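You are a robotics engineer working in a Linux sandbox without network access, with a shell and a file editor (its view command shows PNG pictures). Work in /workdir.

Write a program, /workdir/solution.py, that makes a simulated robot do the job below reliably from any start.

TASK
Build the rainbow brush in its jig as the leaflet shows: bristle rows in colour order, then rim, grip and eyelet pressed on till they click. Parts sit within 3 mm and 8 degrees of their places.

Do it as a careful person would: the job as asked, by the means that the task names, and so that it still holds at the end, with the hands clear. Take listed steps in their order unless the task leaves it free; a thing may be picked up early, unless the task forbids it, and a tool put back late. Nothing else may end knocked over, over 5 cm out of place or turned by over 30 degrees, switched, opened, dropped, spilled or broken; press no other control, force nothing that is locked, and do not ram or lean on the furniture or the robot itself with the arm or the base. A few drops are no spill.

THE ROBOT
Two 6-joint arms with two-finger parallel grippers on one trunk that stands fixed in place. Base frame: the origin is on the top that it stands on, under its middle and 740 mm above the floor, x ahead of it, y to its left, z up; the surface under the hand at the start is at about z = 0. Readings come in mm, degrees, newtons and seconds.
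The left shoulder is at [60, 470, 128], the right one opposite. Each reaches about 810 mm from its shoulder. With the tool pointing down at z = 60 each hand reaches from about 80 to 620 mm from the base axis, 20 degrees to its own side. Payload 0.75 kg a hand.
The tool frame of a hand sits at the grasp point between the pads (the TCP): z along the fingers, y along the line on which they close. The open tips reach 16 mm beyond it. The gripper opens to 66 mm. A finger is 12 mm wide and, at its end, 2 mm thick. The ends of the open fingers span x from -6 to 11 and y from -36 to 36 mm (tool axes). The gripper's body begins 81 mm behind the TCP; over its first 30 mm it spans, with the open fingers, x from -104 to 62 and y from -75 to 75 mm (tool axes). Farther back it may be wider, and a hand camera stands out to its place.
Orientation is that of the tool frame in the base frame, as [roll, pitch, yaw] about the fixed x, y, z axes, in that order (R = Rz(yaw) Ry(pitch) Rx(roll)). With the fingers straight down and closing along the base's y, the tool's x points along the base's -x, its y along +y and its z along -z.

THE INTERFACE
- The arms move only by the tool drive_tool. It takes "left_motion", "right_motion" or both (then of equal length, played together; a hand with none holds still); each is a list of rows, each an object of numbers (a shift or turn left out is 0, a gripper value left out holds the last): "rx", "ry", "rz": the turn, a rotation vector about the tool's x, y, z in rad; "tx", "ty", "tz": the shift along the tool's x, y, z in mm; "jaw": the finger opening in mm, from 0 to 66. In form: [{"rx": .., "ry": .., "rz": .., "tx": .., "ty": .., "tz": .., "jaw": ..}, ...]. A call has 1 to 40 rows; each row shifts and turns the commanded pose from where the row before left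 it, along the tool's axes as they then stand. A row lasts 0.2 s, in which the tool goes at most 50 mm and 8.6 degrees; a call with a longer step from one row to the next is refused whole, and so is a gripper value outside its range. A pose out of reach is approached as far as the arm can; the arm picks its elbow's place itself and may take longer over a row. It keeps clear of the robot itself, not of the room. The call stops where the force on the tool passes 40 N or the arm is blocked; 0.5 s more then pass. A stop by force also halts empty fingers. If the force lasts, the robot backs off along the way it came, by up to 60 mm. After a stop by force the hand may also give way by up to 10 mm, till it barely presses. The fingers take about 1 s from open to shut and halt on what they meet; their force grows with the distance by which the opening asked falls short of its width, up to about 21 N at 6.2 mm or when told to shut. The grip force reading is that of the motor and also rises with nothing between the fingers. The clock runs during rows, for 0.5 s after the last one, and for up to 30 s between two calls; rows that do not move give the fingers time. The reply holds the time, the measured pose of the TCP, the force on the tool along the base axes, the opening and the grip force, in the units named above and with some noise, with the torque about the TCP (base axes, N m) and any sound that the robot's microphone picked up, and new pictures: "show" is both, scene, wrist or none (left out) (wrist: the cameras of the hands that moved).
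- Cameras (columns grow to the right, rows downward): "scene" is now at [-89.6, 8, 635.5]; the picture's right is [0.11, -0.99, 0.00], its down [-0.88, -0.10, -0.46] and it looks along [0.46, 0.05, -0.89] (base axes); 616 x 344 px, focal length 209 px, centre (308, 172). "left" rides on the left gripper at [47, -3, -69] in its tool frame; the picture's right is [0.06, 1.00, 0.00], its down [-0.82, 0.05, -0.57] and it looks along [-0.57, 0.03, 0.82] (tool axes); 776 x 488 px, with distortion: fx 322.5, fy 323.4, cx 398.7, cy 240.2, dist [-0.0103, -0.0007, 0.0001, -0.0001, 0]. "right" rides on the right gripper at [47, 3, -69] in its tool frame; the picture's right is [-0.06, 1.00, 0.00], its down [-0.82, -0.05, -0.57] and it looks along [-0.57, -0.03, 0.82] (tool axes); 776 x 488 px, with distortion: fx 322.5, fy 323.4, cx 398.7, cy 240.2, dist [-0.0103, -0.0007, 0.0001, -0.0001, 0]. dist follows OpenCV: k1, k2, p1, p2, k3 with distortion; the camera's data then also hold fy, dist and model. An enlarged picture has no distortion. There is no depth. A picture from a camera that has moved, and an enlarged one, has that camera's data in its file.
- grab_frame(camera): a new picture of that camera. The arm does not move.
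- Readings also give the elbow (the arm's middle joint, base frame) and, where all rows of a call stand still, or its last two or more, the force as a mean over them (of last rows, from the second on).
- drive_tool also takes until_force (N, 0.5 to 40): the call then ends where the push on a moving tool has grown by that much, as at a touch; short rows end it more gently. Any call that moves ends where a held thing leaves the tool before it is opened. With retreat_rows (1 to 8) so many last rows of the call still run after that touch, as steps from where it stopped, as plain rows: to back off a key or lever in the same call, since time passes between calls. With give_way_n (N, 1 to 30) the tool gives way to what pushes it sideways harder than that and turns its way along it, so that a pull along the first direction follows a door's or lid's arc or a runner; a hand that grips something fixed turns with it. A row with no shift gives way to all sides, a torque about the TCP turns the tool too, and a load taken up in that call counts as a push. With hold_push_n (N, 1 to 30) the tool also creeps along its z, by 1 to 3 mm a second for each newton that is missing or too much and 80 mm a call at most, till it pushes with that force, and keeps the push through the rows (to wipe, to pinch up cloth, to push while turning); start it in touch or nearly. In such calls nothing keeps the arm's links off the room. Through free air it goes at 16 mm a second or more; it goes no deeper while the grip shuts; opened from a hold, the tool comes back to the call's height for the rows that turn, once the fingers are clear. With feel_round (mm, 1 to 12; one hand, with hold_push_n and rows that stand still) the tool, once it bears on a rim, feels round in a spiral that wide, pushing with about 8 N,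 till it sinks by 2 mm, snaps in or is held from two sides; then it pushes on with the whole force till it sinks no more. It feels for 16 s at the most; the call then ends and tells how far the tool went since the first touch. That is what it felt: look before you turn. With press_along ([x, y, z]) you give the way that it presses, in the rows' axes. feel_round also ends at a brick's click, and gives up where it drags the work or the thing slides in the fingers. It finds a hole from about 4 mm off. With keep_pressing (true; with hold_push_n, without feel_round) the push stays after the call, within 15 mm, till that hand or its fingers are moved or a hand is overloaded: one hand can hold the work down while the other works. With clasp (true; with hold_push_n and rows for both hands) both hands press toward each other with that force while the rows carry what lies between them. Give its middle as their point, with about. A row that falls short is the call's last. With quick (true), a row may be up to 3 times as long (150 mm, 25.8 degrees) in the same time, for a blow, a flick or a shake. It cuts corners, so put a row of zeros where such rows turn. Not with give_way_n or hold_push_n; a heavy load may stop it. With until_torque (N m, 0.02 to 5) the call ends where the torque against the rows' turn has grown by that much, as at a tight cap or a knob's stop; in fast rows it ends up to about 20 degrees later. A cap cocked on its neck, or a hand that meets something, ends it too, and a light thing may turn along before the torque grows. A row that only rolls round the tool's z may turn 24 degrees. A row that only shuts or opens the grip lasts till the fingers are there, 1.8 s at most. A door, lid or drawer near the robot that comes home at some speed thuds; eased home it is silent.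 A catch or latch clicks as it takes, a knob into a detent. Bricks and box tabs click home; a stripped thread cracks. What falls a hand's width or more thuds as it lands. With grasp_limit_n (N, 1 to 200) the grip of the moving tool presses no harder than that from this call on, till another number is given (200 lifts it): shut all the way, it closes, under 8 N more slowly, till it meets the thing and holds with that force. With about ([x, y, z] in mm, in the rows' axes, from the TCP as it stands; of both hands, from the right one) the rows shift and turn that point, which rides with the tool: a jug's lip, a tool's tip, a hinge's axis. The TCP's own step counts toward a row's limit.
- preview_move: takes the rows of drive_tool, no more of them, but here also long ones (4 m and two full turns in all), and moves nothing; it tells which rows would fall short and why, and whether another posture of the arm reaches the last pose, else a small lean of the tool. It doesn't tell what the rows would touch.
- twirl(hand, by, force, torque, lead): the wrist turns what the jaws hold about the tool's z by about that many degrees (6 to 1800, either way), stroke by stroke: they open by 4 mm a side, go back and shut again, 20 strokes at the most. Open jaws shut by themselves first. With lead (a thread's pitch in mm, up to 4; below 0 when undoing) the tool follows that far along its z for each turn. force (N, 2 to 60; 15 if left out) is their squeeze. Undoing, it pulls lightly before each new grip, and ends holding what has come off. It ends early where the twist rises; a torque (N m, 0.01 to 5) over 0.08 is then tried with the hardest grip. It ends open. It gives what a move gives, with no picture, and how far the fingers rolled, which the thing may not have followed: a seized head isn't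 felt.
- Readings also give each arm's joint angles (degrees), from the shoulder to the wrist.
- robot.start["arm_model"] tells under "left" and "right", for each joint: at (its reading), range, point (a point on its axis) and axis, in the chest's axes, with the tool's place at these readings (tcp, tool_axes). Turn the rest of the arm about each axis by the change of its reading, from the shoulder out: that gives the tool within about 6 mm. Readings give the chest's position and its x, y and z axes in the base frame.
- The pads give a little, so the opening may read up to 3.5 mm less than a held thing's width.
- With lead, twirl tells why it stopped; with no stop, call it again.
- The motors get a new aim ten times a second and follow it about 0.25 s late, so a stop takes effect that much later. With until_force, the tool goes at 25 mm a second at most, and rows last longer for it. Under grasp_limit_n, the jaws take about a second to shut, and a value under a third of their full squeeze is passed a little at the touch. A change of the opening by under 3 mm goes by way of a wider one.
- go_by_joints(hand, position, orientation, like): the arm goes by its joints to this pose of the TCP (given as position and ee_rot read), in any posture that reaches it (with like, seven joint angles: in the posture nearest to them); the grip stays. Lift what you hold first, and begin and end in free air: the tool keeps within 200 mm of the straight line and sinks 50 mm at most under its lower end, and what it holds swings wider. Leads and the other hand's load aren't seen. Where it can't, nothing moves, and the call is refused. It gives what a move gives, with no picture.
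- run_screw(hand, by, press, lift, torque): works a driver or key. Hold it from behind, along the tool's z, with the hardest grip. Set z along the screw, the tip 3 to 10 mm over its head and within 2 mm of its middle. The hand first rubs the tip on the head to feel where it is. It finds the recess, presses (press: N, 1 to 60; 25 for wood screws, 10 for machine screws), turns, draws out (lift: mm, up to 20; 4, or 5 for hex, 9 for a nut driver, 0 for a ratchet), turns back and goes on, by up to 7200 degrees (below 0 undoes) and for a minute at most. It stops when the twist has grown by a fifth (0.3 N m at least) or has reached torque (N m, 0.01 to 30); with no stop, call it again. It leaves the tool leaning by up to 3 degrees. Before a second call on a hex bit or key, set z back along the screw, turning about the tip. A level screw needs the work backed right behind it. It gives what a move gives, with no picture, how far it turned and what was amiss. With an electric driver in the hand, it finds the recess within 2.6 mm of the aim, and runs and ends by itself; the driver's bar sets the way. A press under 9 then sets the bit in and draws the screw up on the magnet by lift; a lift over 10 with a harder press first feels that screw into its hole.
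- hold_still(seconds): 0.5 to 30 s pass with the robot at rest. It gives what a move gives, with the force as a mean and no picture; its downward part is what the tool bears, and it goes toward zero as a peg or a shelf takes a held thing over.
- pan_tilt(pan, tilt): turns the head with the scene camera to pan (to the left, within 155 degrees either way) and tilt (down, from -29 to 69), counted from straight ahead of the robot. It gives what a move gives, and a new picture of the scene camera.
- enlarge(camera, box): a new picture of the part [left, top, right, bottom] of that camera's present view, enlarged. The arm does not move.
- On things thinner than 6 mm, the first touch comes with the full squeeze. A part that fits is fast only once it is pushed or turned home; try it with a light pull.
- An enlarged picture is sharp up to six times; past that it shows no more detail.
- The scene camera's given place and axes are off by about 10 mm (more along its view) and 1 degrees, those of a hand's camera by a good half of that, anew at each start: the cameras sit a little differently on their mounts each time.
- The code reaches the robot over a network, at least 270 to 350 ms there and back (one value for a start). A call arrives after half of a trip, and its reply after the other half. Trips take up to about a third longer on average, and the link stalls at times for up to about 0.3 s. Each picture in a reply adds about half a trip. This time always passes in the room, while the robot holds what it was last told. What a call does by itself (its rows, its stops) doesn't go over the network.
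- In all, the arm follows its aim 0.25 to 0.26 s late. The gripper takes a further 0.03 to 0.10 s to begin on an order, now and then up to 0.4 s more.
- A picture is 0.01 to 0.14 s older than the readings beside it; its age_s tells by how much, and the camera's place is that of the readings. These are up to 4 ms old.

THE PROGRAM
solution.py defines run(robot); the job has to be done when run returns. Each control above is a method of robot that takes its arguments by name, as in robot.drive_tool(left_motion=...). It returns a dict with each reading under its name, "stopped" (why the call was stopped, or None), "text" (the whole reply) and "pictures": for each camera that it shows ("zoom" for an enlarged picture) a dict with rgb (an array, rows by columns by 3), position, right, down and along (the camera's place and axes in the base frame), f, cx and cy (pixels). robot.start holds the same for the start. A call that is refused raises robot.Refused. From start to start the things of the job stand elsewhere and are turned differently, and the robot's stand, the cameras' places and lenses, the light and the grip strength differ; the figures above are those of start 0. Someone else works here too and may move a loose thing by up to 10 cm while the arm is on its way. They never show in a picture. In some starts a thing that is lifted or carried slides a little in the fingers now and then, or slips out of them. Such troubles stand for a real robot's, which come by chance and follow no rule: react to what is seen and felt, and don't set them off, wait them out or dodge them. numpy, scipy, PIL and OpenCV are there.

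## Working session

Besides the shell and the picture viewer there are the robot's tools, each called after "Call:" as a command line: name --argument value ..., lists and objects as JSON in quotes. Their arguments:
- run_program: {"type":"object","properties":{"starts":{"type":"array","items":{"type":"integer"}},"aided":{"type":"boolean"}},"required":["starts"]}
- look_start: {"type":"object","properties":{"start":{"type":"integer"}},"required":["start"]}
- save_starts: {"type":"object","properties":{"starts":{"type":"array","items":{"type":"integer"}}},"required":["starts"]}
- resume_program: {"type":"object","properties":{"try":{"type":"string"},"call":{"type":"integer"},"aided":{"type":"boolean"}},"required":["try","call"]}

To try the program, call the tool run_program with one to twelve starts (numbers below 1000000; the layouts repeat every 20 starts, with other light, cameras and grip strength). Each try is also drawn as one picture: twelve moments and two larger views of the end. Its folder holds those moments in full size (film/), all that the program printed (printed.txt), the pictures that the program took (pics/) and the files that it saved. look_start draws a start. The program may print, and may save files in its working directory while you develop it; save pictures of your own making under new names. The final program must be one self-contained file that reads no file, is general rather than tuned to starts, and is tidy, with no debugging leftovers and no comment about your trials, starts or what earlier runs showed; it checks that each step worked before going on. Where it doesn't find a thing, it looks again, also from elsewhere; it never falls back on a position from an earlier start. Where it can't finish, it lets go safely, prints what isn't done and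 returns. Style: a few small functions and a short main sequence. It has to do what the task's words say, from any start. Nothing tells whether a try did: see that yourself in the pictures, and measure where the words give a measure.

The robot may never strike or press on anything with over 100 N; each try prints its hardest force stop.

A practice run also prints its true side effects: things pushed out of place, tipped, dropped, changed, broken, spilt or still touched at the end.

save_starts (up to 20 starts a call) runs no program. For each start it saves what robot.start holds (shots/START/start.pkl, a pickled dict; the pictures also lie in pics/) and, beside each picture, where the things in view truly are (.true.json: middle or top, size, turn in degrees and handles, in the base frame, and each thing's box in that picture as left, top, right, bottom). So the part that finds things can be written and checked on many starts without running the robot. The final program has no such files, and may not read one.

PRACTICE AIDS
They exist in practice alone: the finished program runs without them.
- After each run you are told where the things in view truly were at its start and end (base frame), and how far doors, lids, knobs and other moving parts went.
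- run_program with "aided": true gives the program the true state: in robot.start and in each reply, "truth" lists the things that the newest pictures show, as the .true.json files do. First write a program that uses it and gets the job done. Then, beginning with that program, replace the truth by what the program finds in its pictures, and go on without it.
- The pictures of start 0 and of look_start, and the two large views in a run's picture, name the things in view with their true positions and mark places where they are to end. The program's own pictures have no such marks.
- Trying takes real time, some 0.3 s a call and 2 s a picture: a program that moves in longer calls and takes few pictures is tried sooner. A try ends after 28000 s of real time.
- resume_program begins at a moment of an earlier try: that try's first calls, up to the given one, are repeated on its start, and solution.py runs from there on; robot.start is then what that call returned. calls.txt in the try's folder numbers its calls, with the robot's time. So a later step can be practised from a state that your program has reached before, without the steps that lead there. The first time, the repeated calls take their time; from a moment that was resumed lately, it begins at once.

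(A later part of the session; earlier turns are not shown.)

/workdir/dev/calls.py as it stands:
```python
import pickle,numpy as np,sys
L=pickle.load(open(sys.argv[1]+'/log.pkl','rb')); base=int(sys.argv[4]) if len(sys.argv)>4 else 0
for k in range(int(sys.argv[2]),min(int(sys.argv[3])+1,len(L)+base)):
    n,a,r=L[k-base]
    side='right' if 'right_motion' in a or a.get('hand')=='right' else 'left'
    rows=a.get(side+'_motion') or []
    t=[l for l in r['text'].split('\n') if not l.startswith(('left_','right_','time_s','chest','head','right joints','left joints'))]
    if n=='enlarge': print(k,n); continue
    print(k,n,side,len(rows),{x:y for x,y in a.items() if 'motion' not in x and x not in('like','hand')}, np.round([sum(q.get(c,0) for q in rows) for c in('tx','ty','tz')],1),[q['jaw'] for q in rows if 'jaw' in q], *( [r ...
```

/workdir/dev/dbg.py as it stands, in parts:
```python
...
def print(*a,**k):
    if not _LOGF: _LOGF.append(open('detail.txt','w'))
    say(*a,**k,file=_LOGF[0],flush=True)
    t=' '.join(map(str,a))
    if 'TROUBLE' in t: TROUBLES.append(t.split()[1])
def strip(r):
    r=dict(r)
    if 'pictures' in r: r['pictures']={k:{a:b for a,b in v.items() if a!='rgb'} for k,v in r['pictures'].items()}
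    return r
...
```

```bash
cd /workdir; cat src/a_geom.py src/b_shapes.py src/e_parts.py; cat det.sh; ./det.sh 053_start205 370 470 220
```

```text
import copy
from collections import Counter
from itertools import islice, product

import cv2
import numpy as np
from numpy.linalg import inv, norm
from scipy.optimize import least_squares
from scipy.spatial.transform import Rotation


# ------------------------------------------------------------------ geometry (mm, degrees)

def pose(shift=(0, 0, 0), turn=(0, 0, 0)):
    """A 4x4 pose from a shift and a rotation vector."""
    T = np.eye(4)
    T[:3, :3] = cv2.Rodrigues(np.radians(np.array(turn, float)))[0]
    T[:3, 3] = shift
    return T


def turn_of(T):
    return Rotation.from_matrix(T[:3, :3]).as_rotvec(degrees=True)


def flat(x, y, yaw, z=0):
    return pose((x, y, z), (0, 0, yaw))


def yaw_of(T):
    return np.degrees(np.arctan2(T[1, 0] - T[0, 1], T[0, 0] + T[1, 1]))


def apply(T, points):
    return np.asarray(points) @ T[:3, :3].T + T[:3, 3]


def raised(T, dz):
    return pose((0, 0, dz)) @ T


def level(T):
    return flat(T[0, 3], T[1, 3], yaw_of(T), T[2, 3])


def tilt_of(T):
    return np.degrees(np.arccos(np.clip(T[2, 2], -1, 1)))


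def between(A, B, step=30, swing=8):
    """Evenly spaced poses after A, up to B."""
    shift, turn = B[:3, 3] - A[:3, 3], turn_of(B @ inv(A))
    n = int(max(1, np.ceil(norm(shift) / step), np.ceil(norm(turn) / swing)))
    return [pose(A[:3, 3] + shift * k / n, turn * k / n) @ pose(turn=turn_of(A)) for k in range(1, n + 1)]


# ------------------------------------------------------------------ shapes, as lists of convex solids

def oval(a, b, z, power=2, n=32, at=(0, 0)):
    t = np.arange(n) * 2 * np.pi / n
    c, s = np.cos(t), np.sin(t)
    return np.c_[at[0] + a * np.sign(c) * abs(c) ** (2 / power),
                 at[1] + b * np.sign(s) * abs(s) ** (2 / power), np.full(n, z)]


def block(width, length, height, radius):
    """A box with rounded edges, standing on z = 0."""
    ball = np.array(list(np.ndindex(2, 2, 2))[1:], float)
    ball *= radius / norm(ball, axis=1, keepdims=True)
    corner = np.array([width, length, height]) / 2 - radius + ball
    return np.vstack([corner * (1 - 2 * np.array(s)) for s in np.ndindex(2, 2, 2)]) + (0, 0, height / 2)


def row_solids(length, count, pitch):
    solids = [block(9, length, 9, 1.1)]
    for at in [(x, (k - (count - 1) / 2) * pitch) for x in (-2.2, 2.2) for k in range(count)]:
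        for sections in (((1.05, 8.7), (0.75, 25.9)), ((1.17, 25.9), (0.95, 28))):
            solids.append(np.vstack([oval(r, r, z, n=6, at=at) for r, z in sections]))
    return solids


def rim_solids():
    sections = ((62, 29, 0), (62, 29, 8.2), (61.4, 28.4, 8.8), (51.2, 17.6, 8.8), (51.2, 17.6, 4))
    rings = np.stack([oval(a, b, z, 3, 48) for a, b, z in sections], 1)
    return [np.vstack([rings[k - 1], rings[k]]) for k in range(48)]


def eyelet_solids():
    return [np.vstack([oval(r, r, z) for r, z in sections])
            for sections in (((9, 6), (9, 12.5), (7.5, 14)), ((5, 0), (5, 6)))]


def finger_solids(opening, length):
    """The last millimetres of both fingers, in the frame of the fingertips."""
    return [np.array([(x, side * (opening / 2 - 0.1 + y), -d) for d in (0, length)
                      for x in (5 + 0.225 * d, -5 - 0.34 * d) for y in (0.09 * d, 1.55 + 0.36 * d)])
            for side in (1, -1)]


SLOT_LENGTHS = (29.8, 37.8, 42.8, 44.8, 42.8, 37.8, 29.8)
HEAD, POCKET, HOLE = 54, -53, -101      # along the brush body, which is the x axis of the jig


def jig_edges():
    """Points on the jig's edges, their directions, and the sign of the brightness step outwards."""
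    def outline(corners, sign, step=2.0):
        for a, b in zip(corners, np.roll(corners, -1, 0)):
            n = max(1, int(norm(b - a) / step) - 1)
            for k in range(n):
                yield [*(a + (b - a) * (k + 1) / (n + 1)), *(b - a), sign]

    def rectangle(x, width, length, z):
        return np.array([(x + u * width / 2, v * length / 2, z) for u, v in ((-1, -1), (1, -1), (1, 1), (-1, 1))])

    edges = []
    for k, length in enumerate(SLOT_LENGTHS):
        edges += outline(rectangle(HEAD + 14 * (k - 3), 9.8, length, 24), 1)
    edges += outline(oval(55.9, 24.3, 24, 3, 96, (HEAD, 0)), 0, 9)
    edges += [e for e in outline(oval(62, 29, 20, 3, 96, (HEAD, 0)), 0, 9) if e[0] > 0 or abs(e[1]) > 13]
    handle = np.array([(-8, 11.8, 20), (-104, 14, 20), (-112, 12, 20), (-116, 7, 20)])
    edges += [e for e in outline(np.vstack([handle, handle[::-1] * (1, -1, 1)]), 0, 2.5) if e[0] < -9]
    edges += outline(rectangle(POCKET, 60.8, 15.8, 20), 1)
    edges += outline(oval(5.3, 5.3, 20, at=(HOLE, 0)), 1)
    edges += [e for e in outline(rectangle(0, 280, 92, 8), -1, 5) if abs(e[0]) < 134 or abs(e[1]) < 40]
    edges = np.array(edges)
    return edges[:, :3], edges[:, 3:6], edges[:, 6]


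JIG_EDGES = jig_edges()
JIG_BLOCK = block(280, 92, 8, 1)
BRUSH_BLOCK = block(240, 62, 44, 1)
LEAFLET_BLOCK = np.array([(x, y, z) for x in (-210, 210) for y, z in ((-96, 0), (96, 0), (0, 265))], float)


def jig_height(x, y):
    """Roughly how high the jig and the brush stand."""
    brush = (abs((x - HEAD) / 65) ** 3 + abs(y / 32) ** 3 < 1) | ((abs(x + 60) < 59) & (abs(y) < 17))
    return np.where(brush, 22, 8 * ((abs(x) < 142) & (abs(y) < 48)))


def jig_plan(x, y):
    return 2 * ((abs(x) < 140) & (abs(y) < 46)) - ((abs(x) < 160) & (abs(y) < 70))


def leaflet_plan(x, y):
    """The foot of its front."""
    return 2 * ((abs(x) < 210) & (abs(y + 76) < 20)) - ((abs(x) < 240) & (abs(y + 90) < 34))


# ------------------------------------------------------------------ the parts

class Part:
    """A part of the brush. Its frame lies in the middle of its underside; the fingers close along its y axis."""

    slips = (0, 0, 6), (0, 4.5, 0), (0, 9, 0)   # (x, y, turn) by which a fit to a picture is apt to be off
    rest, topple, endwise = np.eye(4), 0, False     # for a shape that has tipped over: how, by how much and which way

    def __init__(self, name, solids, colour, home, depth, lead, tilt, slack, height, holds,
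                 leans=(8, 0, 16), turns=(0, 180), span=None, rests=()):
        self.name, self.solids, self.home = name, solids, home
        self.hue, self.hue_range, self.saturation = colour
        self.yellow = 30 < self.hue < 60
        self.size = np.ptp(np.vstack(solids), axis=0)
        self.depth = depth                      # from where it enters its seat down to where it is home
        self.lead = np.array(lead, float)       # the point that enters first
        self.tilt = np.array(tilt, float)       # how it is tilted to enter
        self.slack = np.array([*slack, 0])      # how far from the wall of its seat it is set down
        self.height = height                    # where the fingertips take it
        self.holds = holds                      # places (x, y, turn, width) to take it by; it is fitted by the first
        self.leans = leans                      # the leans of the hand with which it is fitted, best first
        self.turns = turns                      # the turns about z that leave it the same
        self.span = span                        # for a part that clicks: the opening with which to press on it
        self.upright = self
        self.lying = [self.toppled(*rest) for rest in rests]

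    def grasp(self, lean, hold):
        return flat(*hold[:3], self.height) @ pose(turn=(0, lean, 0)) @ DOWN

    def outline(self, view, T):
        return view.silhouette(T, self.solids)

    def fit(self, view, guesses, reach, spread):
        """The best pose near one of the guesses, and the share of the outline that the picture confirms."""
        def edges(T):
            return self.outline(view, T)

        def try_from(starts):
            for T in starts:
                if best(fits)[1] < 0.85:
                    T, share = refine(view, T, edges, colour_steps(view, like), spread, (8, 6, 4, 3, 3))
                    if share:
                        uv, n = view.normals(T, *edges(T))
                        spill = (pixel(like, uv + 5 * n) * view.sees(uv + 5 * n)).sum() / view.sees(uv).sum().clip(1)
                        fits.append((T, share - spill, share))

        like, fits = likeness(view, self), [(guesses[0], -1, 0)]
        try_from(guesses[:1])
        try_from(search_region(view, like, guesses, self.solids, reach)[:5])
        if best(fits)[2] > 0.2:
            try_from([best(fits)[0] @ flat(*side * np.array(slip)) for slip in self.slips for side in (-1, 1)])
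        return best(fits)[::2]

    def seated(self):
        """What is still seen of the part when it is home."""
        shape, surface = copy.copy(self), self.depth - 0.3 if self in ROWS + [GRIP] else 0
        shape.solids = [np.maximum(solid, (-99, -99, surface)) for solid in self.solids]
        return shape

    def toppled(self, angle, endwise=False):
        """The shape of the part when it has tipped over, with its top towards x. It is taken by its first solid, or lengthwise."""
        shape, turn = copy.copy(self), pose(turn=(0, angle, 0)) @ flat(0, 0, 90 * endwise)
        middle = apply(turn, self.solids[0].mean(0))
        shape.rest = pose((-middle[0], 0, -apply(turn, np.vstack(self.solids))[:, 2].min())) @ turn
        shape.solids = [apply(shape.rest, solid) for solid in self.solids]
        shape.topple, shape.endwise, shape.turns, shape.lying = angle, endwise, self.turns if angle == 180 else (0,), []
        shape.height = max(4.5, shape.solids[0][:, 2].mean() - 2)
        low, high = np.vstack(shape.solids).min(0), np.vstack(shape.solids).max(0)
        shape.holds = [(0, 0, turn, high[1] - low[1]) for turn in (180, 0)]
        shape.holds += [((low[0] + high[0]) / 2, 0, turn, high[0] - low[0]) for turn in (90, -90) if not endwise]
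        return shape


class Eyelet(Part):
    """It is polished and mirrors whatever is near, so it is known by its edges rather than by its colour."""

    slips = (1.5, 0, 0), (0, 1.5, 0)
    rings = [oval(r, r, z, n=n) for r, z, n in (
        (2.6, 14, 30), (2.6, 0, 30), (7.5, 14, 60), (5, 0, 40), (9, 12.5, 40), (9, 6, 40), (5, 6, 20))]

    def outline(self, view, T):
        eye, points, directions = inv(T @ self.rest)[:3, 3], np.zeros((0, 3)), np.zeros((0, 3))
        across = np.cross(eye, (0, 0, 1)) / norm(eye[:2])
        sides = np.array([side * across * (5 if z < 6 else 9) + (0, 0, z) for side in (-1, 1) for z in np.r_[0.8:12:0.4]])
        for edge, along in [(ring, np.cross(ring, (0, 0, 1))) for ring in self.rings] + [(sides, 0 * sides + (0, 0, 1))]:
            rays = edge[:, None] + np.r_[0.7:20][:, None] * eye / norm(eye)
            inside = norm(rays[..., :2], axis=2) < np.interp(rays[..., 2], (0, 6, 6.01, 12.5, 14), (5, 5, 9, 9, 7.5), 0, 0)
            uv, taken = (view.project(apply(T @ self.rest, p)) for p in (edge, points))
            new = (norm(uv[:, None] - taken, axis=2).min(1, initial=99) > 4) & ~inside.any(1)
            points, directions = np.vstack([points, edge[new]]), np.vstack([directions, along[new]])
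        even = np.unique(view.project(apply(T @ self.rest, points)) // (0.7 * view.f / norm(eye)), return_index=True, axis=0)[1]
        return apply(self.rest, points[even]), directions[even] @ self.rest[:3, :3].T

    def fit(self, view, guesses, reach, spread):
        def edges(T):
            return self.outline(view, T)

        def fit_from(T):
            return refine(view, T, edges, measure, spread, (6, 4, 3, 3))

        measure, like = any_steps(view), likeness(view, self)
        starts = [T for k in range(0, len(guesses), 3) for T in (
            search_edges(view, guesses[k:k + 3], edges, 0, reach), *search_region(view, like, guesses[k:k + 3], self.solids, reach)[:1])]
        fits = [fit_from(T) for T in guesses[:1] + starts]
        fits += [fit_from(best(fits)[0] @ flat(*side * np.array(slip))) for slip in self.slips for side in (-1, 1)]
        T, share = best(fits)
        return (T @ flat(0, 0, yaw_of(inv(T) @ guesses[0])) if len(self.turns) > 2 else T), share


def bristle_row(k, colour, hue, hue_range, count, pitch):
    length = SLOT_LENGTHS[k] - 0.8
    return Part(colour + " bristle row", row_solids(length, count, pitch), (hue, hue_range, 0.12 if colour == "purple" else 0.25),
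                flat(HEAD + 14 * (k - 3), 0, 0, 15), 9, (4.5, length / 2, 0), (-120 / length, 12, 0), (-1.4, -2.3), 15,
                [(0, 0, 0, (count - 1) * pitch + 2), (0, 0, 90, 6.5)], rests=((94,), (108, True), (180,)))


ROWS = [bristle_row(k, *row) for k, row in enumerate([
    ("red", 1, 6, 4, 5.33), ("orange", 16, 6, 6, 4.78), ("yellow", 48, 8, 7, 4.42), ("green", 103, 12, 7, 4.45),
    ("teal", 185, 12, 7, 4.42), ("blue", 229, 11, 6, 4.78), ("purple", 261, 11, 4, 5.33)])]
RIM = Part("brush rim", rim_solids(), (327, 15, 0.08), flat(HEAD, 0, 0, 20), 4, (50, 17, 0), (-2, 1.5, 0), (1.2, 1.2), 3,
           [(0, 0, 0, 58), (0, 23.3, 0, 11), (0, -23.3, 0, 11), (56.6, 0, 90, 11), (-56.6, 0, 90, 11)], (8, 0), span=46)
GRIP = Part("handle grip", [block(60, 15, 11, 2)], (327, 15, 0.08), flat(POCKET, 0, 0, 16), 4, (30, 7.5, 0), (-8, 2.5, 0), (-1.6, -1.4), 7,
            [(0, 0, 0, 15), (20, 0, 0, 15), (-20, 0, 0, 15)], span=2)
EYELET = Eyelet("hanging eyelet", eyelet_solids(), (39, 12, 0.2), flat(HOLE, 0, 0, 14), 6, (5, 0, 0), (0, 24, 0), (-3.2, 0), 7.5,
                [(0, 0, 0, 18)], (0, -8, 8), range(0, 360, 30), span=5, rests=((32,), (57,), (90,), (180,)))
PARTS = ROWS + [RIM, GRIP, EYELET]
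#!/bin/bash
# det.sh dir from to : detail lines between two call numbers
awk -v a=$2 -v b=$3 '{ if (match($0,/^ #[0-9]+/)) n=substr($0,3,RLENGTH-2)+0; if (n>=a && n<=b) print }' runs/$1/detail.txt | grep -v CKPT | cut -c1-${4:-150} | sed 's/  */ /g'
 #381 hanging 0.87 [ 181.9 -213. -1.7 0. -0.1 -0. ]
 find 381 ['0 0.87'] [ 181.9 -213. -1.7 0. 0. 0. ] tilt 0 [([193.0, -216.0, 7.0], -32.0, 0)]
 #386 hanging 0.88 [ 182.3 -212.8 -0.8 0.1 0. -120. ]
 #388 hanging 0.88 [ 182. -212.9 -0.7 0. -0. -120. ]
 shut 392 width 18.0 17.0 [-0.9 1.1 -0.8 0. -0.3 -0.1]
 #396 hanging 0.91 [353.2 26.5 49.5 21.2 17.6 -88.4]
 #396 jig 0.95 [354.7 -78. 2. 0.6 -1.5 -90.1]
 #398 hanging 0.89 [354.1 27.7 31. 21. 18.4 -88.2]
 #398 jig 0.96 [354.6 -77.8 2. 0.7 -1.6 -90.2]
 hover 398 [-1.53 0.93 7.82] held [-3.2 0.4 -8.4 0.9 3.1 0.2]
 #400 hanging 0.94 [354.7 26.6 29.8 20.7 17.8 -88.2]
 #400 jig 0.98 [354.7 -78. 2. 0.6 -1.6 -90.2]
 hover 400 [-0.5 1.29 6.47] held [-3.3 0.5 -8.2 1.1 3.9 0.2]
 shallow [-3.35 0.98 2.03]
 dip [-3.22 -0.82 -2.02] [-3.8, -4.4, 0.9] [([368.0, 14.0, 27.0], -2.0, 20)]
 push [ 0.8 1.08 -4.25] [-0.1, 1.7, 2.7] [([370.0, 11.0, 25.0], -4.0, 35)]
 level [-0.49 1.12 -3.04] [-5.2, -9.8, -0.1] [([369.0, 15.0, 26.0], -6.0, 17), ([369.0, -86.0, 16.0], -90.0, 0)]
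 press 4 [ 1.6 -1.6 0.8] [0.5, 1.4, 6.4] 
 press 8 [ 1.6 -1.5 1. ] [-5.1, -9.8, 4.3] 
 #407 hanging 0.48 [354.9 19.5 17. 1.4 -0.1 -90.4]
 #407 hanging 0.88 [355.2 25.9 17.4 22.9 20.5 -89.1]
 #407 jig 0.98 [355.9 -76.9 -0. 1.1 -1.5 -89.8]
 seen [-2.17 1.04 -4.44] [-1.6 1.2 3.9 -0. 27.8 -1.5] [([369.0, 13.0, 24.0], -10.0, 30)]
 MISS hanging eyelet 407
 #410 hanging 0.80 [355.7 26.4 39.2 22.9 19.7 -89.3]
 #410 jig 1.00 [356. -76.6 -0.4 1.2 -1.4 -89.9]
 resync 411 [-3.43 -4.36 1.14]
 #413 hanging 0.83 [351.1 25.4 31.2 20.5 17. -88.4]
 #413 jig 0.96 [356.8 -75.2 -0.3 1.2 -1.5 -89.8]
 hover 413 [ 5.31 -3.62 9.84] held [-7. 0.7 -4.3 2. 31.5 -0.7]
 resync 414 [-2.98 -5.43 1.01]
 #416 hanging 0.88 [352.2 24.9 26.5 20.3 17.6 -88.3]
 #416 jig 0.97 [356.7 -75.1 -0.2 1.2 -1.5 -89.8]
 hover 416 [ 5.77 -2.59 5.09] held [-7. 0.7 -4.1 2. 31.7 -0.7]
 resync 417 [-3.44 -4.94 0.51]
 #419 hanging 0.88 [351.2 25.6 26.2 20.3 17.2 -88.1]
 #419 jig 0.91 [356.7 -75. -0.1 1.3 -1.5 -89.8]
 hover 419 [ 5.33 -3.51 4.37] held [-7. 0.8 -4.2 2.1 31.7 -0.7]
 resync 420 [-3.24 -6.25 -2.47]
 #422 hanging 0.87 [351.8 25.3 26.8 20.6 17.4 -88.3]
 #422 jig 0.97 [356.4 -75.1 -0.1 1.2 -1.5 -89.8]
 hover 422 [ 5.24 -2.34 5.54] held [-7.1 0.8 -4.2 2.2 31.7 -0.7]
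 shallow [ 0.16 -2.77 0.49]
 dip [ 0.61 -2.56 0.16] [-2.6, -4.5, 4.3] [([365.0, 12.0, 28.0], -9.0, 27)]
 push [ 6.36 6.47 -0.24] [1.0, 2.1, 6.0] [([374.0, 6.0, 28.0], -10.0, 27)]
 #426 None ['heard: pop']
Trying the hanging eyelet again: the right arm does not get where it is sent
 TROUBLE 426 [([306.0, 16.0, 8.0], -99.0, 62)]
 #433 hanging 0.33 [272.9 -75.3 8.8 0.2 -0.1 -1.1]
 #433 hanging 0.39 [263.2 -77.1 16.2 1.3 39.1 -3.1]
 set down 437 right right [300. -80. 0. 0. 0. 0.] 0.0 [([304.0, 19.0, 7.0], -123.0, 58)]
 #443 hanging 0.28 [270.7 -72. -1.2 -0. 0. -0. ]
 #443 hanging 32 0.33 [274.7 -73.1 0. 0. -0.4 11.3]
 #443 hanging 57 0.36 [272.3 -71.6 -1.1 1. -0.1 169.1]
 #443 hanging 90 0.39 [273.8 -75.1 -1.2 0.1 0.1 -97.2]
 #443 hanging 180 0.32 [270. -72.2 0.3 0. 0.1 0. ]
 #443 hanging 0.33 [229.5 -75.3 18.1 26. 5.3 0. ]
 #443 hanging 32 0.40 [283.4 -97.1 33. -1.5 25.8 1.5]
 #443 hanging 57 0.58 [236.6 -65.4 -6. -25.8 -14.6 73.3]
 #443 hanging 90 0.49 [ 226.7 -86.3 29.6 -1.1 -41.3 -174.7]
 #443 hanging 180 0.33 [271.4 -73.4 8.4 -9.5 23.7 -0. ]
 find 443 ['0 0.28', '32 0.21', '57 0.24', '90 0.27', '180 0.20', '0 0.21', '32 0.16', '57 0.34', '90 0.25', '180 0.09'] [236.6 -65.4 -6. -25.8 -14.6 73.3] tilt 28 [([304.0, 19.0, 7.0], -123.0, 58)]
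 #447 hanging 0.34 [274.8 -72.2 0.2 -0. 0. 0. ]
 #447 hanging 32 0.33 [ 272.5 -73.6 1.1 -0.4 -0. -152. ]
 #447 hanging 57 0.35 [277.5 -73. -0.1 -0. 0.2 7.8]
 #447 hanging 90 0.41 [275.5 -74.6 -1.5 0.4 0.4 -82.6]
 #447 hanging 180 0.29 [269.2 -71.9 0.2 -0. 0. 0. ]
 #447 hanging 0.37 [283.4 -81.7 24.4 -1.1 -6.3 -0. ]
 #447 hanging 32 0.44 [278. -79.1 18. 0.3 17.9 -0.4]
 #447 hanging 57 0.52 [265.4 -67.5 -2.7 13.8 31.5 102.3]
 #447 hanging 90 0.56 [276.4 -80.1 18.6 9.3 11.2 -87.1]
 #447 hanging 180 0.39 [234. -71.2 7.2 2.6 -1.7 0. ]
 find 447 ['0 0.34', '32 0.21', '57 0.23', '90 0.29', '180 0.17', '0 0.25', '32 0.20', '57 0.28', '90 0.32', '180 0.15'] [274.8 -72.2 0.2 0. 0. 0. ] tilt 0 [([304.0, 19.0, 7.0], -123.0, 58)]
 #457 hanging 0.37 [277.6 -77. 1.4 0. 0. 0. ]
 #457 hanging 32 0.35 [ 278.4 -77.6 -0.3 0.7 0.1 -164.7]
 #457 hanging 57 0.39 [282.6 -80.8 -2.6 0. -0. 26.3]
 #457 hanging 90 0.35 [277.3 -77.7 -0. 0.4 -0.1 149.9]
 #457 hanging 180 0.30 [274.5 -88.5 -0.5 0. 0.2 0. ]
 #457 hanging 0.40 [274.8 -72.5 6. 1.3 2.1 0. ]
 #457 hanging 32 0.50 [262.6 -50. 30.8 13.6 7.9 -86.6]
 #457 hanging 57 0.50 [ 236.5 -85.6 -7.9 51.1 -0.1 -170.6]
 #457 hanging 90 0.45 [ 229.6 -65.4 17.9 -2.1 -20.5 -178.2]
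 #457 hanging 180 0.45 [ 379.7 -203.4 -63.4 21.3 8.5 0. ]
 find 457 ['0 0.37', '32 0.23', '57 0.27', '90 0.23', '180 0.18', '0 0.28', '32 0.26', '57 0.26', '90 0.21', '180 0.21'] [277.6 -77. 1.4 0. 0. 0. ] tilt 0 [([304.0, 19.0, 7.0], -123.0, 58)]
survey 470 {'hangi': ([322.0, 23.0], 9)}
```

```bash
cd /workdir; python3 dev/calls.py runs/053_start205 396 440 | cut -c1-260; ls runs/053_start205/pics | sed -n '1,400p' | awk -F_ '$1>=395 && $1<=445' | grep -v json
```

```text
396 enlarge
397 drive_tool right 6 {} [ 3.9 -2.5 11.8] [] [366.2, 16.5, 48.9] [54.6, 35.7, 0.0, 74.4, 12.3, 50.2, -48.7] [-2.9, -6.0, -0.6] 
398 enlarge
399 drive_tool right 3 {} [-1.2  3.3  1.7] [] [366.7, 15.9, 47.6] [54.7, 36.4, 0.0, 73.0, 11.0, 52.0, -47.8] [-3.1, -6.5, 0.3] 
400 enlarge
401 drive_tool right 5 {} [1.9 0.4 5.3] [] [366.5, 16.0, 43.3] [55.0, 37.2, 0.0, 72.3, 10.1, 52.5, -47.1] [-2.3, -4.8, 0.4] 
402 drive_tool right 4 {} [ 4.7 -1.8  3.3] [] [365.1, 15.9, 39.1] [55.0, 37.6, 0.0, 72.2, 10.5, 52.8, -47.2] [-3.8, -4.4, 0.9] 
403 drive_tool right 5 {} [14.4 -1.3  1.7] [] [366.7, 11.9, 37.1] [54.8, 37.2, 0.0, 73.5, 10.1, 51.8, -47.6] [-0.1, 1.7, 2.7] 
404 drive_tool right 6 {} [-24.4   3.4  -1.9] [] [367.8, 24.0, 38.2] [60.0, 58.6, 0.0, 30.8, -5.5, 92.2, -35.5] [-5.2, -9.8, -0.1] 
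405 drive_tool right 3 {} [ 4.8  1.1 11.4] [] [368.5, 21.8, 34.4] [59.7, 58.5, 0.0, 31.8, -5.2, 91.7, -35.5] [0.5, 1.4, 6.4] 
406 drive_tool right 3 {} [-3.9  2.4  0.5] [] [368.5, 21.8, 34.2] [59.7, 59.1, 0.0, 30.5, -5.2, 92.6, -35.6] [-5.1, -9.8, 4.3] 
407 enlarge
408 drive_tool right 3 {} [  3.4  -6.7 -15.8] [] [368.5, 21.9, 34.4] [59.7, 59.3, 0.0, 30.2, -5.2, 92.9, -35.6] [5.2, 9.5, 1.6] 
409 drive_tool right 6 {} [  0.9  -0.9 -14.1] [] [368.8, 22.7, 55.9] [59.7, 59.8, 0.0, 25.0, -5.3, 97.2, -35.7] [-5.1, -8.4, 0.1] 
410 enlarge
411 drive_tool right 5 {} [-1.9  8.1 11.7] [] [363.4, 22.2, 45.3] [60.7, 64.7, 0.0, 17.5, -7.1, 102.4, -36.5] [-2.5, -3.8, 1.7] 
412 go_by_joints right 0 {'position': [366.06582062415697, 25.29389635656818, 62.15115976460959], 'orientation': [-176.03113238223744, -6.139255786476919, -84.29844411356207]} [0 0 0] [] [363.7, 22.7, 47.8] [60.7, 65.8, 0.0, 14.9, -7.1, 103.8, -36.7] [-0.9, -2
413 enlarge
414 drive_tool right 4 {} [ 0.5 -1.4  9.7] [] [364.7, 22.5, 43.0] [60.5, 66.3, 0.0, 14.8, -6.6, 103.5, -36.8] [-2.6, -2.3, 0.8] 
415 go_by_joints right 0 {'position': [366.34086433937523, 25.776081641118193, 59.83439374974714], 'orientation': [-176.28049653081925, -5.9693208368871336, -84.06805569604897]} [0 0 0] [] [364.9, 22.2, 43.0] [60.5, 66.4, 0.0, 14.5, -6.7, 103.7, -37.0] [-0.5, 
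416 enlarge
417 drive_tool right 4 {} [-1.3  3.4  6.9] [] [364.0, 23.1, 42.5] [60.7, 66.4, 0.0, 14.7, -6.9, 103.5, -37.0] [0.8, -2.1, 1.0] 
418 go_by_joints right 0 {'position': [365.98604486177607, 25.54217541329883, 59.72974924353082], 'orientation': [-176.24271958714863, -6.140831420876443, -84.0919066899234]} [0 0 0] [] [363.9, 22.8, 42.5] [60.7, 66.3, 0.0, 14.8, -6.9, 103.6, -37.0] [-0.2, 1.0
419 enlarge
420 drive_tool right 4 {} [ 1.5 -1.   7.2] [] [364.3, 21.9, 39.7] [60.5, 66.1, 0.0, 15.9, -6.7, 103.0, -37.0] [-2.1, -4.2, -0.7] 
421 go_by_joints right 0 {'position': [365.98983041679014, 25.538236432677504, 59.93998193901865], 'orientation': [-176.36024145615815, -6.047419321803933, -84.0068335622091]} [0 0 0] [] [364.8, 22.7, 43.5] [60.5, 66.7, 0.0, 14.0, -6.8, 103.9, -37.1] [-0.3, -0
422 enlarge
423 drive_tool right 6 {} [-1.7  1.3 12.5] [] [364.6, 22.7, 38.4] [60.5, 66.3, 0.0, 15.6, -6.6, 102.9, -37.1] [-0.6, -2.1, 2.5] 
424 drive_tool right 5 {} [0.7 1.3 3.4] [] [364.8, 22.3, 38.1] [60.5, 66.1, 0.0, 16.2, -6.8, 102.6, -37.0] [-2.6, -4.5, 4.3] 
425 drive_tool right 5 {} [  8.9 -10.9   0. ] [] [373.6, 16.6, 38.1] [59.7, 66.2, 0.0, 16.0, -7.6, 102.7, -37.2] [1.0, 2.1, 6.0] 
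426 drive_tool right 6 {} [36.8 48.1 24.7] [] [367.1, -37.6, 32.3] [61.3, 70.1, 0.0, 13.6, -20.3, 117.6, -37.6] [18.3, 6.8, 4.7] heard: pop
427 drive_tool right 3 {} [0 0 0] [] [367.1, -37.7, 32.3] [61.3, 70.1, 0.0, 13.6, -20.3, 117.7, -37.6] [17.9, 7.9, 4.1] 
428 drive_tool right 5 {} [ 27.7 -35.2 -29.4] [] [365.7, -38.1, 44.3] [61.3, 68.5, 0.0, 14.3, -20.3, 118.2, -37.7] [2.4, 3.2, -3.0] 
429 go_by_joints right 0 {'position': [367.11150477884024, -35.4318012729745, 60.87138675113098], 'orientation': [-174.27400319400707, -26.350986212743887, -89.03983496332104]} [0 0 0] [] [366.2, -38.1, 39.4] [61.3, 67.6, 0.0, 17.2, -20.1, 116.4, -37.4] [4.3, 
430 preview_move right 1 {} [  6.7 101.4  23. ] [] every row is in reach
431 preview_move right 31 {} [-84.8  74.2 -24.9] [] every row is in reach
432 drive_tool right 28 {} [-86.9  72.3 -25.5] [] [270.8, -64.1, 30.0] [76.0, 24.5, 0.0, 102.3, -42.1, 52.9, -85.9] [0.4, 0.3, 1.5] 
433 enlarge
434 drive_tool right 5 {} [-7.3 -2.9  7.7] [] [269.7, -62.9, 18.8] [76.2, 25.7, 0.0, 102.9, -43.0, 51.2, -84.5] [1.1, -0.2, 1.0] 
435 drive_tool right 3 {} [ 5.6 -0.2 -4.1] [] [269.5, -62.8, 18.7] [76.2, 25.7, 0.0, 102.9, -43.1, 51.1, -84.5] [-0.5, 3.5, -0.5] 
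436 drive_tool right 1 {} [0. 0. 0.] [28.2] [269.5, -62.8, 18.7] [76.2, 25.6, 0.0, 102.9, -43.1, 51.1, -84.5] [-0.6, 2.3, -1.0] 
437 drive_tool right 5 {} [ 22.9  -1.  -31.4] [] [269.5, -63.0, 49.6] [76.2, 22.1, 0.0, 101.8, -41.0, 54.3, -87.8] [0.4, 0.0, -2.9] 
438 grab_frame left 0 {'camera': 'scene'} [0 0 0] [] taken
439 go_by_joints right 0 {'position': [270.4684807203058, -59.022650158001184, 60.29059236058129], 'orientation': [177.11097243645423, -33.6960673603752, 8.46145714822393]} [0 0 0] [] [269.4, -63.0, 50.0] [76.2, 22.1, 0.0, 101.8, -40.9, 54.4, -87.8] [0.6, 1.4,
440 preview_move right 1 {} [ 24.   34.3 -50.2] [] every row is in reach
395_zoom.png
403_zoom.png
406_zoom.png
413_scene.png
418_zoom.png
423_zoom.png
425_zoom.png
433_zoom.png
435_zoom.png
438_zoom.png
445_zoom.png
```

```bash
cd /workdir; grep -l "pop" runs/*/detail.txt 2>/dev/null | head -30; echo; grep -h "heard: pop" runs/0[45]*/detail.txt | cut -c1-120 | head -20; echo; python3 - <<'E'
import re,glob,collections
import numpy as np
for f in sorted(glob.glob('runs/05[0-3]_*/printed.txt')):
    part=None; first=None; mx=0; out=[]
    for l in open(f.replace('printed','detail')):
        if l.startswith('=='): part=l.split()[1]; first=None
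        if l.strip().startswith('shut'): first=None
        m=re.search(r'hover (\d+).*held \[(.*)\]',l)
        if m:
            v=np.array(m.group(2).split(),float)
            if first is None: first=v
            if abs(v[4]-first[4])>10 or abs(v[4])>22: out.append((part,int(m.group(1)),first[4],v[4]))
    if out: print(f.split('/')[1], out[:1], out[-1:], len(out))
E
```

```text
runs/037_start100/detail.txt
runs/040_start105/detail.txt
runs/052_start208/detail.txt
runs/053_start205/detail.txt

  #65 None ['heard: pop']
  #482 None ['heard: pop']
  #426 None ['heard: pop']

053_start205 [('hanging', 413, np.float64(3.1), np.float64(31.5))] [('hanging', 422, np.float64(3.1), np.float64(31.7))] 4
```

```bash
cd /workdir; cat dev/e27.py dev/mkres.py dev/e23.py mk.sh final.sh; ./det.sh 053_start233 575 605 200; ./det.sh 053_start218 125 146 200
```

```text
main=final_run
# mkres.py run:part:call ... -> solution.py that resumes after a drop and fits that one part
import sys,pickle,base64,os
S={}
for a in sys.argv[1:]:
    run,part,call=a.split(':'); L=pickle.load(open('runs/%s/log.pkl'%run,'rb'))
    S[L[int(call)][2]['time_s']]=(int(call),base64.b64encode(open('runs/%s/ck_%s.pkl'%(run,part),'rb').read()).decode())
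open('dev/tmp_main.py','w').write('STATES=%r\n'%S+'''
Bench.taker=None
_tick=Bench.tick_off
def tick_off(b,p):
    _tick(b,p); say('FITTED',p.name,ncall(),tr(p.name)); raise KeyboardInterrupt
Bench.tick_off=tick_off
_make_safe=make_safe
def make_safe(b):
    if len(LOG)>450: say('limit'); raise KeyboardInterrupt
    return _make_safe(b)
def main(robot):
    global STATE
    call,STATE=STATES[min(STATES,key=lambda t:abs(t-robot.start['time_s']))]
    b=restore(robot)['b']; BASE[0]=call; b.leads.pop(b.loose()[0],None)
    for a in b.arms:
        a.reply=robot.start; a.swing(a.where())
    try: build(b)
    except Trouble as t: say(t)
    except KeyboardInterrupt: pass
''')
os.system('./mk.sh dev/tmp_main.py')
def main(robot):
    if 'STATE' in globals(): b=restore(robot)['b']
    else: b=Bench(robot); b.set_up()
    try: build(b)
    except Trouble as t: say(t); make_safe(b)
    b.park(); say('fitted',len(b.fitted),'calls',ncall())
#!/bin/bash
# mk.sh experiment.py [checkpoint.pkl]
cd /workdir; cat src/[a-g]_*.py dev/dbg.py > solution.py
[ -n "$2" ] && echo "STATE='$(base64 -w0 $2)'" >> solution.py
cat dev/x_common.py $1 >> solution.py
#!/bin/bash
cd /workdir; cat src/[a-g]_*.py | grep -v '# DEBUG' > solution.py
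 #581 handle 0.92 [160.3 -25.3 48.6 -5.1 6.4 -89.3]
 #581 jig 0.73 [162.9 -77.5 0.9 1.3 -1.5 -88.6]
 #581 jig 0.73 [162.9 -77.5 0.9 1.3 -1.5 -88.6]
 #581 jig 0.72 [162.9 -77.5 0.9 1.3 -1.4 -88.6]
 #581 jig 0.64 [163. -78.9 0.6 1.7 -1.1 -88.6]
 #583 handle 0.87 [159. -24.5 27.8 -3.2 7.1 -88.3]
 #583 jig 0.90 [163. -77.6 0.6 1. -1.2 -88.5]
 hover 583 [0.97 0.15 5.07] held [ 0.6 0. -7.8 -0.9 -0.4 -0.8]
 shallow [-2.36 -1.44 0.99]
 dip [-0.84 -0.83 -0.9 ] [-1.6, -1.6, 1.8] [([169.0, -33.0, 25.0], -90.0, 7)]
 push [ 0.14 1.78 -2.3 ] [-4.6, 8.3, 4.7] [([171.0, -34.0, 24.0], -90.0, 6)]
 level [ 0.07 1.25 -2.16] [0.2, -5.1, 2.2] [([170.0, -33.0, 22.0], -90.0, 1), ([170.0, -86.0, 16.0], -90.0, 0)]
 #588 None ['heard: snap']
 press 5 [ 0.1 -1.4 -1.2] [0.1, -3.8, 5.6] snap
== hanging eyelet 591
 #597 stopped in row 32 (right hand): the arm was blocked (arm near the robot's body); the commanded pose is now the measured one ['stops so far: 1', "stopped in row 32 (right hand): the arm was bloc
Trying the hanging eyelet again: the right arm was stopped in row 32 (right hand): the arm was blocked (arm near the robot's body); the commanded pose is now the measured one
 TROUBLE 597 [([6.0, -327.0, 7.0], 169.0, 0)]
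survey 613 {'hangi': ([12.0, -315.0], 8)}
 #128 orange 0.99 [ 329.2 -392.1 0.3 0.3 -0. 167.2]
 shut 132 width 25.9 25.1 [ 0.3 -1.2 0.2 0.4 0. -0.4]
 #136 orange 0.97 [423.5 -63.2 52. 6.4 11.6 -90.8]
 #136 jig 0.85 [427.2 -38.6 0.7 -0.4 -0.4 -90.3]
 #138 orange 0.93 [423.9 -64.9 32.5 6.6 11.5 -90.2]
 #138 jig 0.84 [427.1 -38.3 0.9 -0.4 -0.4 -90.2]
 hover 138 [ 1.86 -1.12 5.16] held [ 2.9 0. -15.8 0.1 -7.9 -0.8]
 #140 orange 0.91 [424.3 -62.4 32.2 6.6 11.3 -89.4]
 #140 jig 0.87 [427. -38.5 1. -0.4 -0.5 -90.3]
 hover 140 [-1.09 -0.31 4.81] held [ 3. 0. -16. -0.1 -8.2 -0.5]
 dip [-0.96 -2.22 -1.78] [0.4, 1.4, 1.4] [([420.0, -65.0, 38.0], 90.0, 12)]
Trying the orange bristle row again: the right arm does not get where it is sent
 TROUBLE 142 [([434.0, -75.0, 38.0], 90.0, 11)]
```

```bash
cd /workdir; python3 dev/calls.py runs/053_start233 591 604 | cut -c1-300; echo; python3 dev/calls.py runs/053_start218 135 150 | cut -c1-220; echo; ./det.sh 052_start208 470 500 200
```

```text
591 drive_tool right 5 {} [ -1.9  -5.7 -38.3] [] [176.1, -32.4, 65.9] [78.2, 24.3, 0.0, 87.8, -7.6, 69.1, -10.2] [-0.1, 0.3, -3.9] 
592 grab_frame left 0 {'camera': 'scene'} [0 0 0] [] taken
593 go_by_joints right 0 {'position': [176.89142954922286, -28.59331332837319, 77.5528143674846], 'orientation': [-172.93268237450462, -0.8754957370775246, -89.01130257814698]} [0 0 0] [] [176.5, -32.6, 66.4] [78.2, 24.3, 0.0, 87.8, -7.7, 69.2, -10.2] [0.5, 0.4, -0.3] 
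594 preview_move right 1 {} [324.4 139.6 -38.8] [] right hand would fall short: row 1 (row 1: the arm would meet the robot's body; short by 11.0 mm and 1.0 degrees; no clear posture reaches the last pose from here)
595 preview_move right 1 {} [308.6 122.5 -36.9] [] every row is in reach
596 preview_move right 33 {} [229.8 209.  -37.2] [] every row is in reach
597 drive_tool right 35 {} [229.8 209.  -37.2] [66.0] [52.4, -305.7, 99.7] [98.5, -31.3, 0.0, 144.2, -5.2, 69.4, -48.9] [0.1, -3.2, -1.4] stops so far: 1 | stopped in row 32 (right hand): the arm was blocked (arm near the robot's body); the commanded pose is now the measured one
598 drive_tool right 3 {} [0. 0. 0.] [] [52.4, -305.2, 99.8] [98.5, -31.2, 0.0, 144.1, -5.2, 69.4, -48.9] [1.2, -3.0, -1.4] stops so far: 1
599 drive_tool right 1 {} [0. 0. 0.] [66.0] [52.7, -304.9, 99.7] [98.5, -31.2, 0.0, 144.1, -5.2, 69.4, -48.9] [1.5, -3.1, -1.2] stops so far: 1
600 drive_tool right 5 {} [  1.5  -4.6 -34.9] [] [53.0, -303.1, 131.7] [98.4, -34.2, 0.0, 139.5, -5.2, 75.9, -49.1] [0.6, -0.3, -2.7] stops so far: 1
601 go_by_joints right 0 {'position': [52.62532086457501, -300.55681098678235, 134.7098881919308], 'orientation': [-177.10526476215446, -4.091891289990733, -31.237384981236108]} [0 0 0] [] [53.4, -303.1, 131.9] [98.4, -34.2, 0.0, 139.4, -5.3, 75.9, -49.1] [0.3, -1.3, 0.4] stops so far: 1
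602 preview_move right 1 {} [ 308.6  146.2 -167.9] [] right hand would fall short: row 1 (row 1: joint 6 at its end (1 is at the shoulder); short by 235.0 mm and 108.0 degrees; another posture of the arm reaches the last pose)
603 preview_move right 33 {} [ 198.8 -395.3 -141.2] [] every row is in reach
604 drive_tool right 35 {} [ 198.8 -395.3 -141.2] [] [224.2, -584.1, 311.1] [-29.9, -25.9, 0.0, 99.3, -5.2, 109.6, 3.3] [1.1, -0.7, 0.1] stops so far: 1

135 drive_tool right 27 {} [-250.8  219.2    7.2] [] [420.3, -69.6, 83.6] [41.5, 33.0, 0.0, 71.6, 19.5, 67.0, -53.4] [1.3, 0.5, 1.7] 
136 enlarge
137 drive_tool right 6 {} [ 8.5 -3.9 16.6] [] [420.7, -71.1, 63.6] [41.4, 34.1, 0.0, 73.7, 19.9, 64.1, -55.3] [0.3, -0.1, 1.2] 
138 enlarge
139 drive_tool right 3 {} [-8.2  0.5 -1.4] [] [421.2, -68.7, 63.3] [41.6, 34.4, 0.0, 73.3, 19.8, 64.0, -55.7] [-5.7, -4.9, -0.3] 
140 enlarge
141 drive_tool right 5 {} [10.7 -0.9  8.2] [] [421.6, -70.2, 56.7] [41.3, 34.5, 0.0, 74.5, 20.2, 62.6, -55.9] [0.4, 1.4, 1.4] 
142 drive_tool right 5 {} [ 17.3 -17.8  -2.8] [] [435.5, -80.1, 57.4] [40.1, 34.5, 0.0, 74.0, 18.6, 62.2, -56.4] [0.5, 2.4, 7.7] 
143 drive_tool right 3 {} [0 0 0] [] [436.0, -80.4, 57.4] [40.0, 34.5, 0.0, 74.1, 18.6, 62.2, -56.4] [0.9, 2.6, 7.9] 
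144 drive_tool right 4 {} [-23.6   2.8 -33.5] [] [436.1, -81.3, 73.2] [40.0, 33.3, 0.0, 73.1, 18.2, 64.1, -56.1] [0.4, 0.2, -2.4] 
145 go_by_joints right 0 {'position': [439.03536966341403, -78.858815090856, 89.0275393671931], 'orientation': [178.65314407146857, 20.458759700855595, -90.58301446052687]} [0 0 0] [] [436.7, -81.0, 73.4] [40.0, 33.3, 0.
146 preview_move right 1 {} [ -8.8 110.9  54.1] [] every row is in reach
147 preview_move right 29 {} [-79.   73.5  55.4] [] every row is in reach
148 drive_tool right 26 {} [-82.7  70.6  58. ] [] [325.6, -56.1, 43.4] [54.1, 36.4, 0.0, 71.9, 8.1, 77.6, -127.0] [0.5, 0.8, 2.2] 
149 enlarge
150 drive_tool right 5 {} [ 3.5  0.8 10.5] [] [325.6, -57.0, 33.6] [54.0, 37.1, 0.0, 72.7, 8.2, 76.4, -127.4] [0.7, 0.3, 3.5] 

 #473 handle 0.88 [424.7 17.3 47.8 -9.2 -4.6 91.4]
 #473 jig 0.91 [421.6 -34.9 -0.8 -0. 0. -89.3]
 #475 handle 0.87 [422.3 17.6 27.7 -7.7 -4.1 91. ]
 #475 jig 0.92 [421.5 -35.3 -0.7 0.1 0. -89.3]
 hover 475 [ 0.75 -0.23 6.16] held [ 0.3 -0.4 -5.5 -0.2 -15.7 0.5]
 dip [-1.53 -1.24 -1.4 ] [1.9, -0.9, 1.1] [([421.0, 16.0, 25.0], 90.0, 8)]
 push [ 0.54 0.58 -3.7 ] [6.4, -7.1, 4.9] [([419.0, 18.0, 23.0], 90.0, 8)]
 level [-0.57 -0.68 -2.29] [-5.7, 6.0, 0.2] [([421.0, 17.0, 23.0], 90.0, 0), ([420.0, -36.0, 16.0], -90.0, 0)]
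 press 5 [-0.6 0.2 -0.7] [-4.1, 1.8, 4.3] 
 press 10 [-0.4 0.1 -0.5] [-1.4, -3.1, 13.3] 
 #481 None ['heard: snap']
 press 15 [-0.3 0. -0.4] [-3.7, 0.1, 15.5] snap
 #482 None ['heard: pop']
 #483 None ['heard: snap']
== hanging eyelet 484
 #493 hanging 0.90 [ 232.5 -166.7 -0.4 0. -0.1 0. ]
 find 493 ['0 0.90'] [ 232.5 -166.7 -0.4 0. 0. 0. ] tilt 0 [([242.0, -171.0, 7.0], 170.0, 0)]
 #497 hanging 0.91 [ 232.6 -166.5 -0.4 0. -0. -120. ]
 #499 hanging 0.88 [ 232.9 -166.3 -0.4 0. -0. -120. ]
 shut 503 width 18.0 16.8 [-0.5 0.1 0.5 -0.1 -0. 0. ]
```

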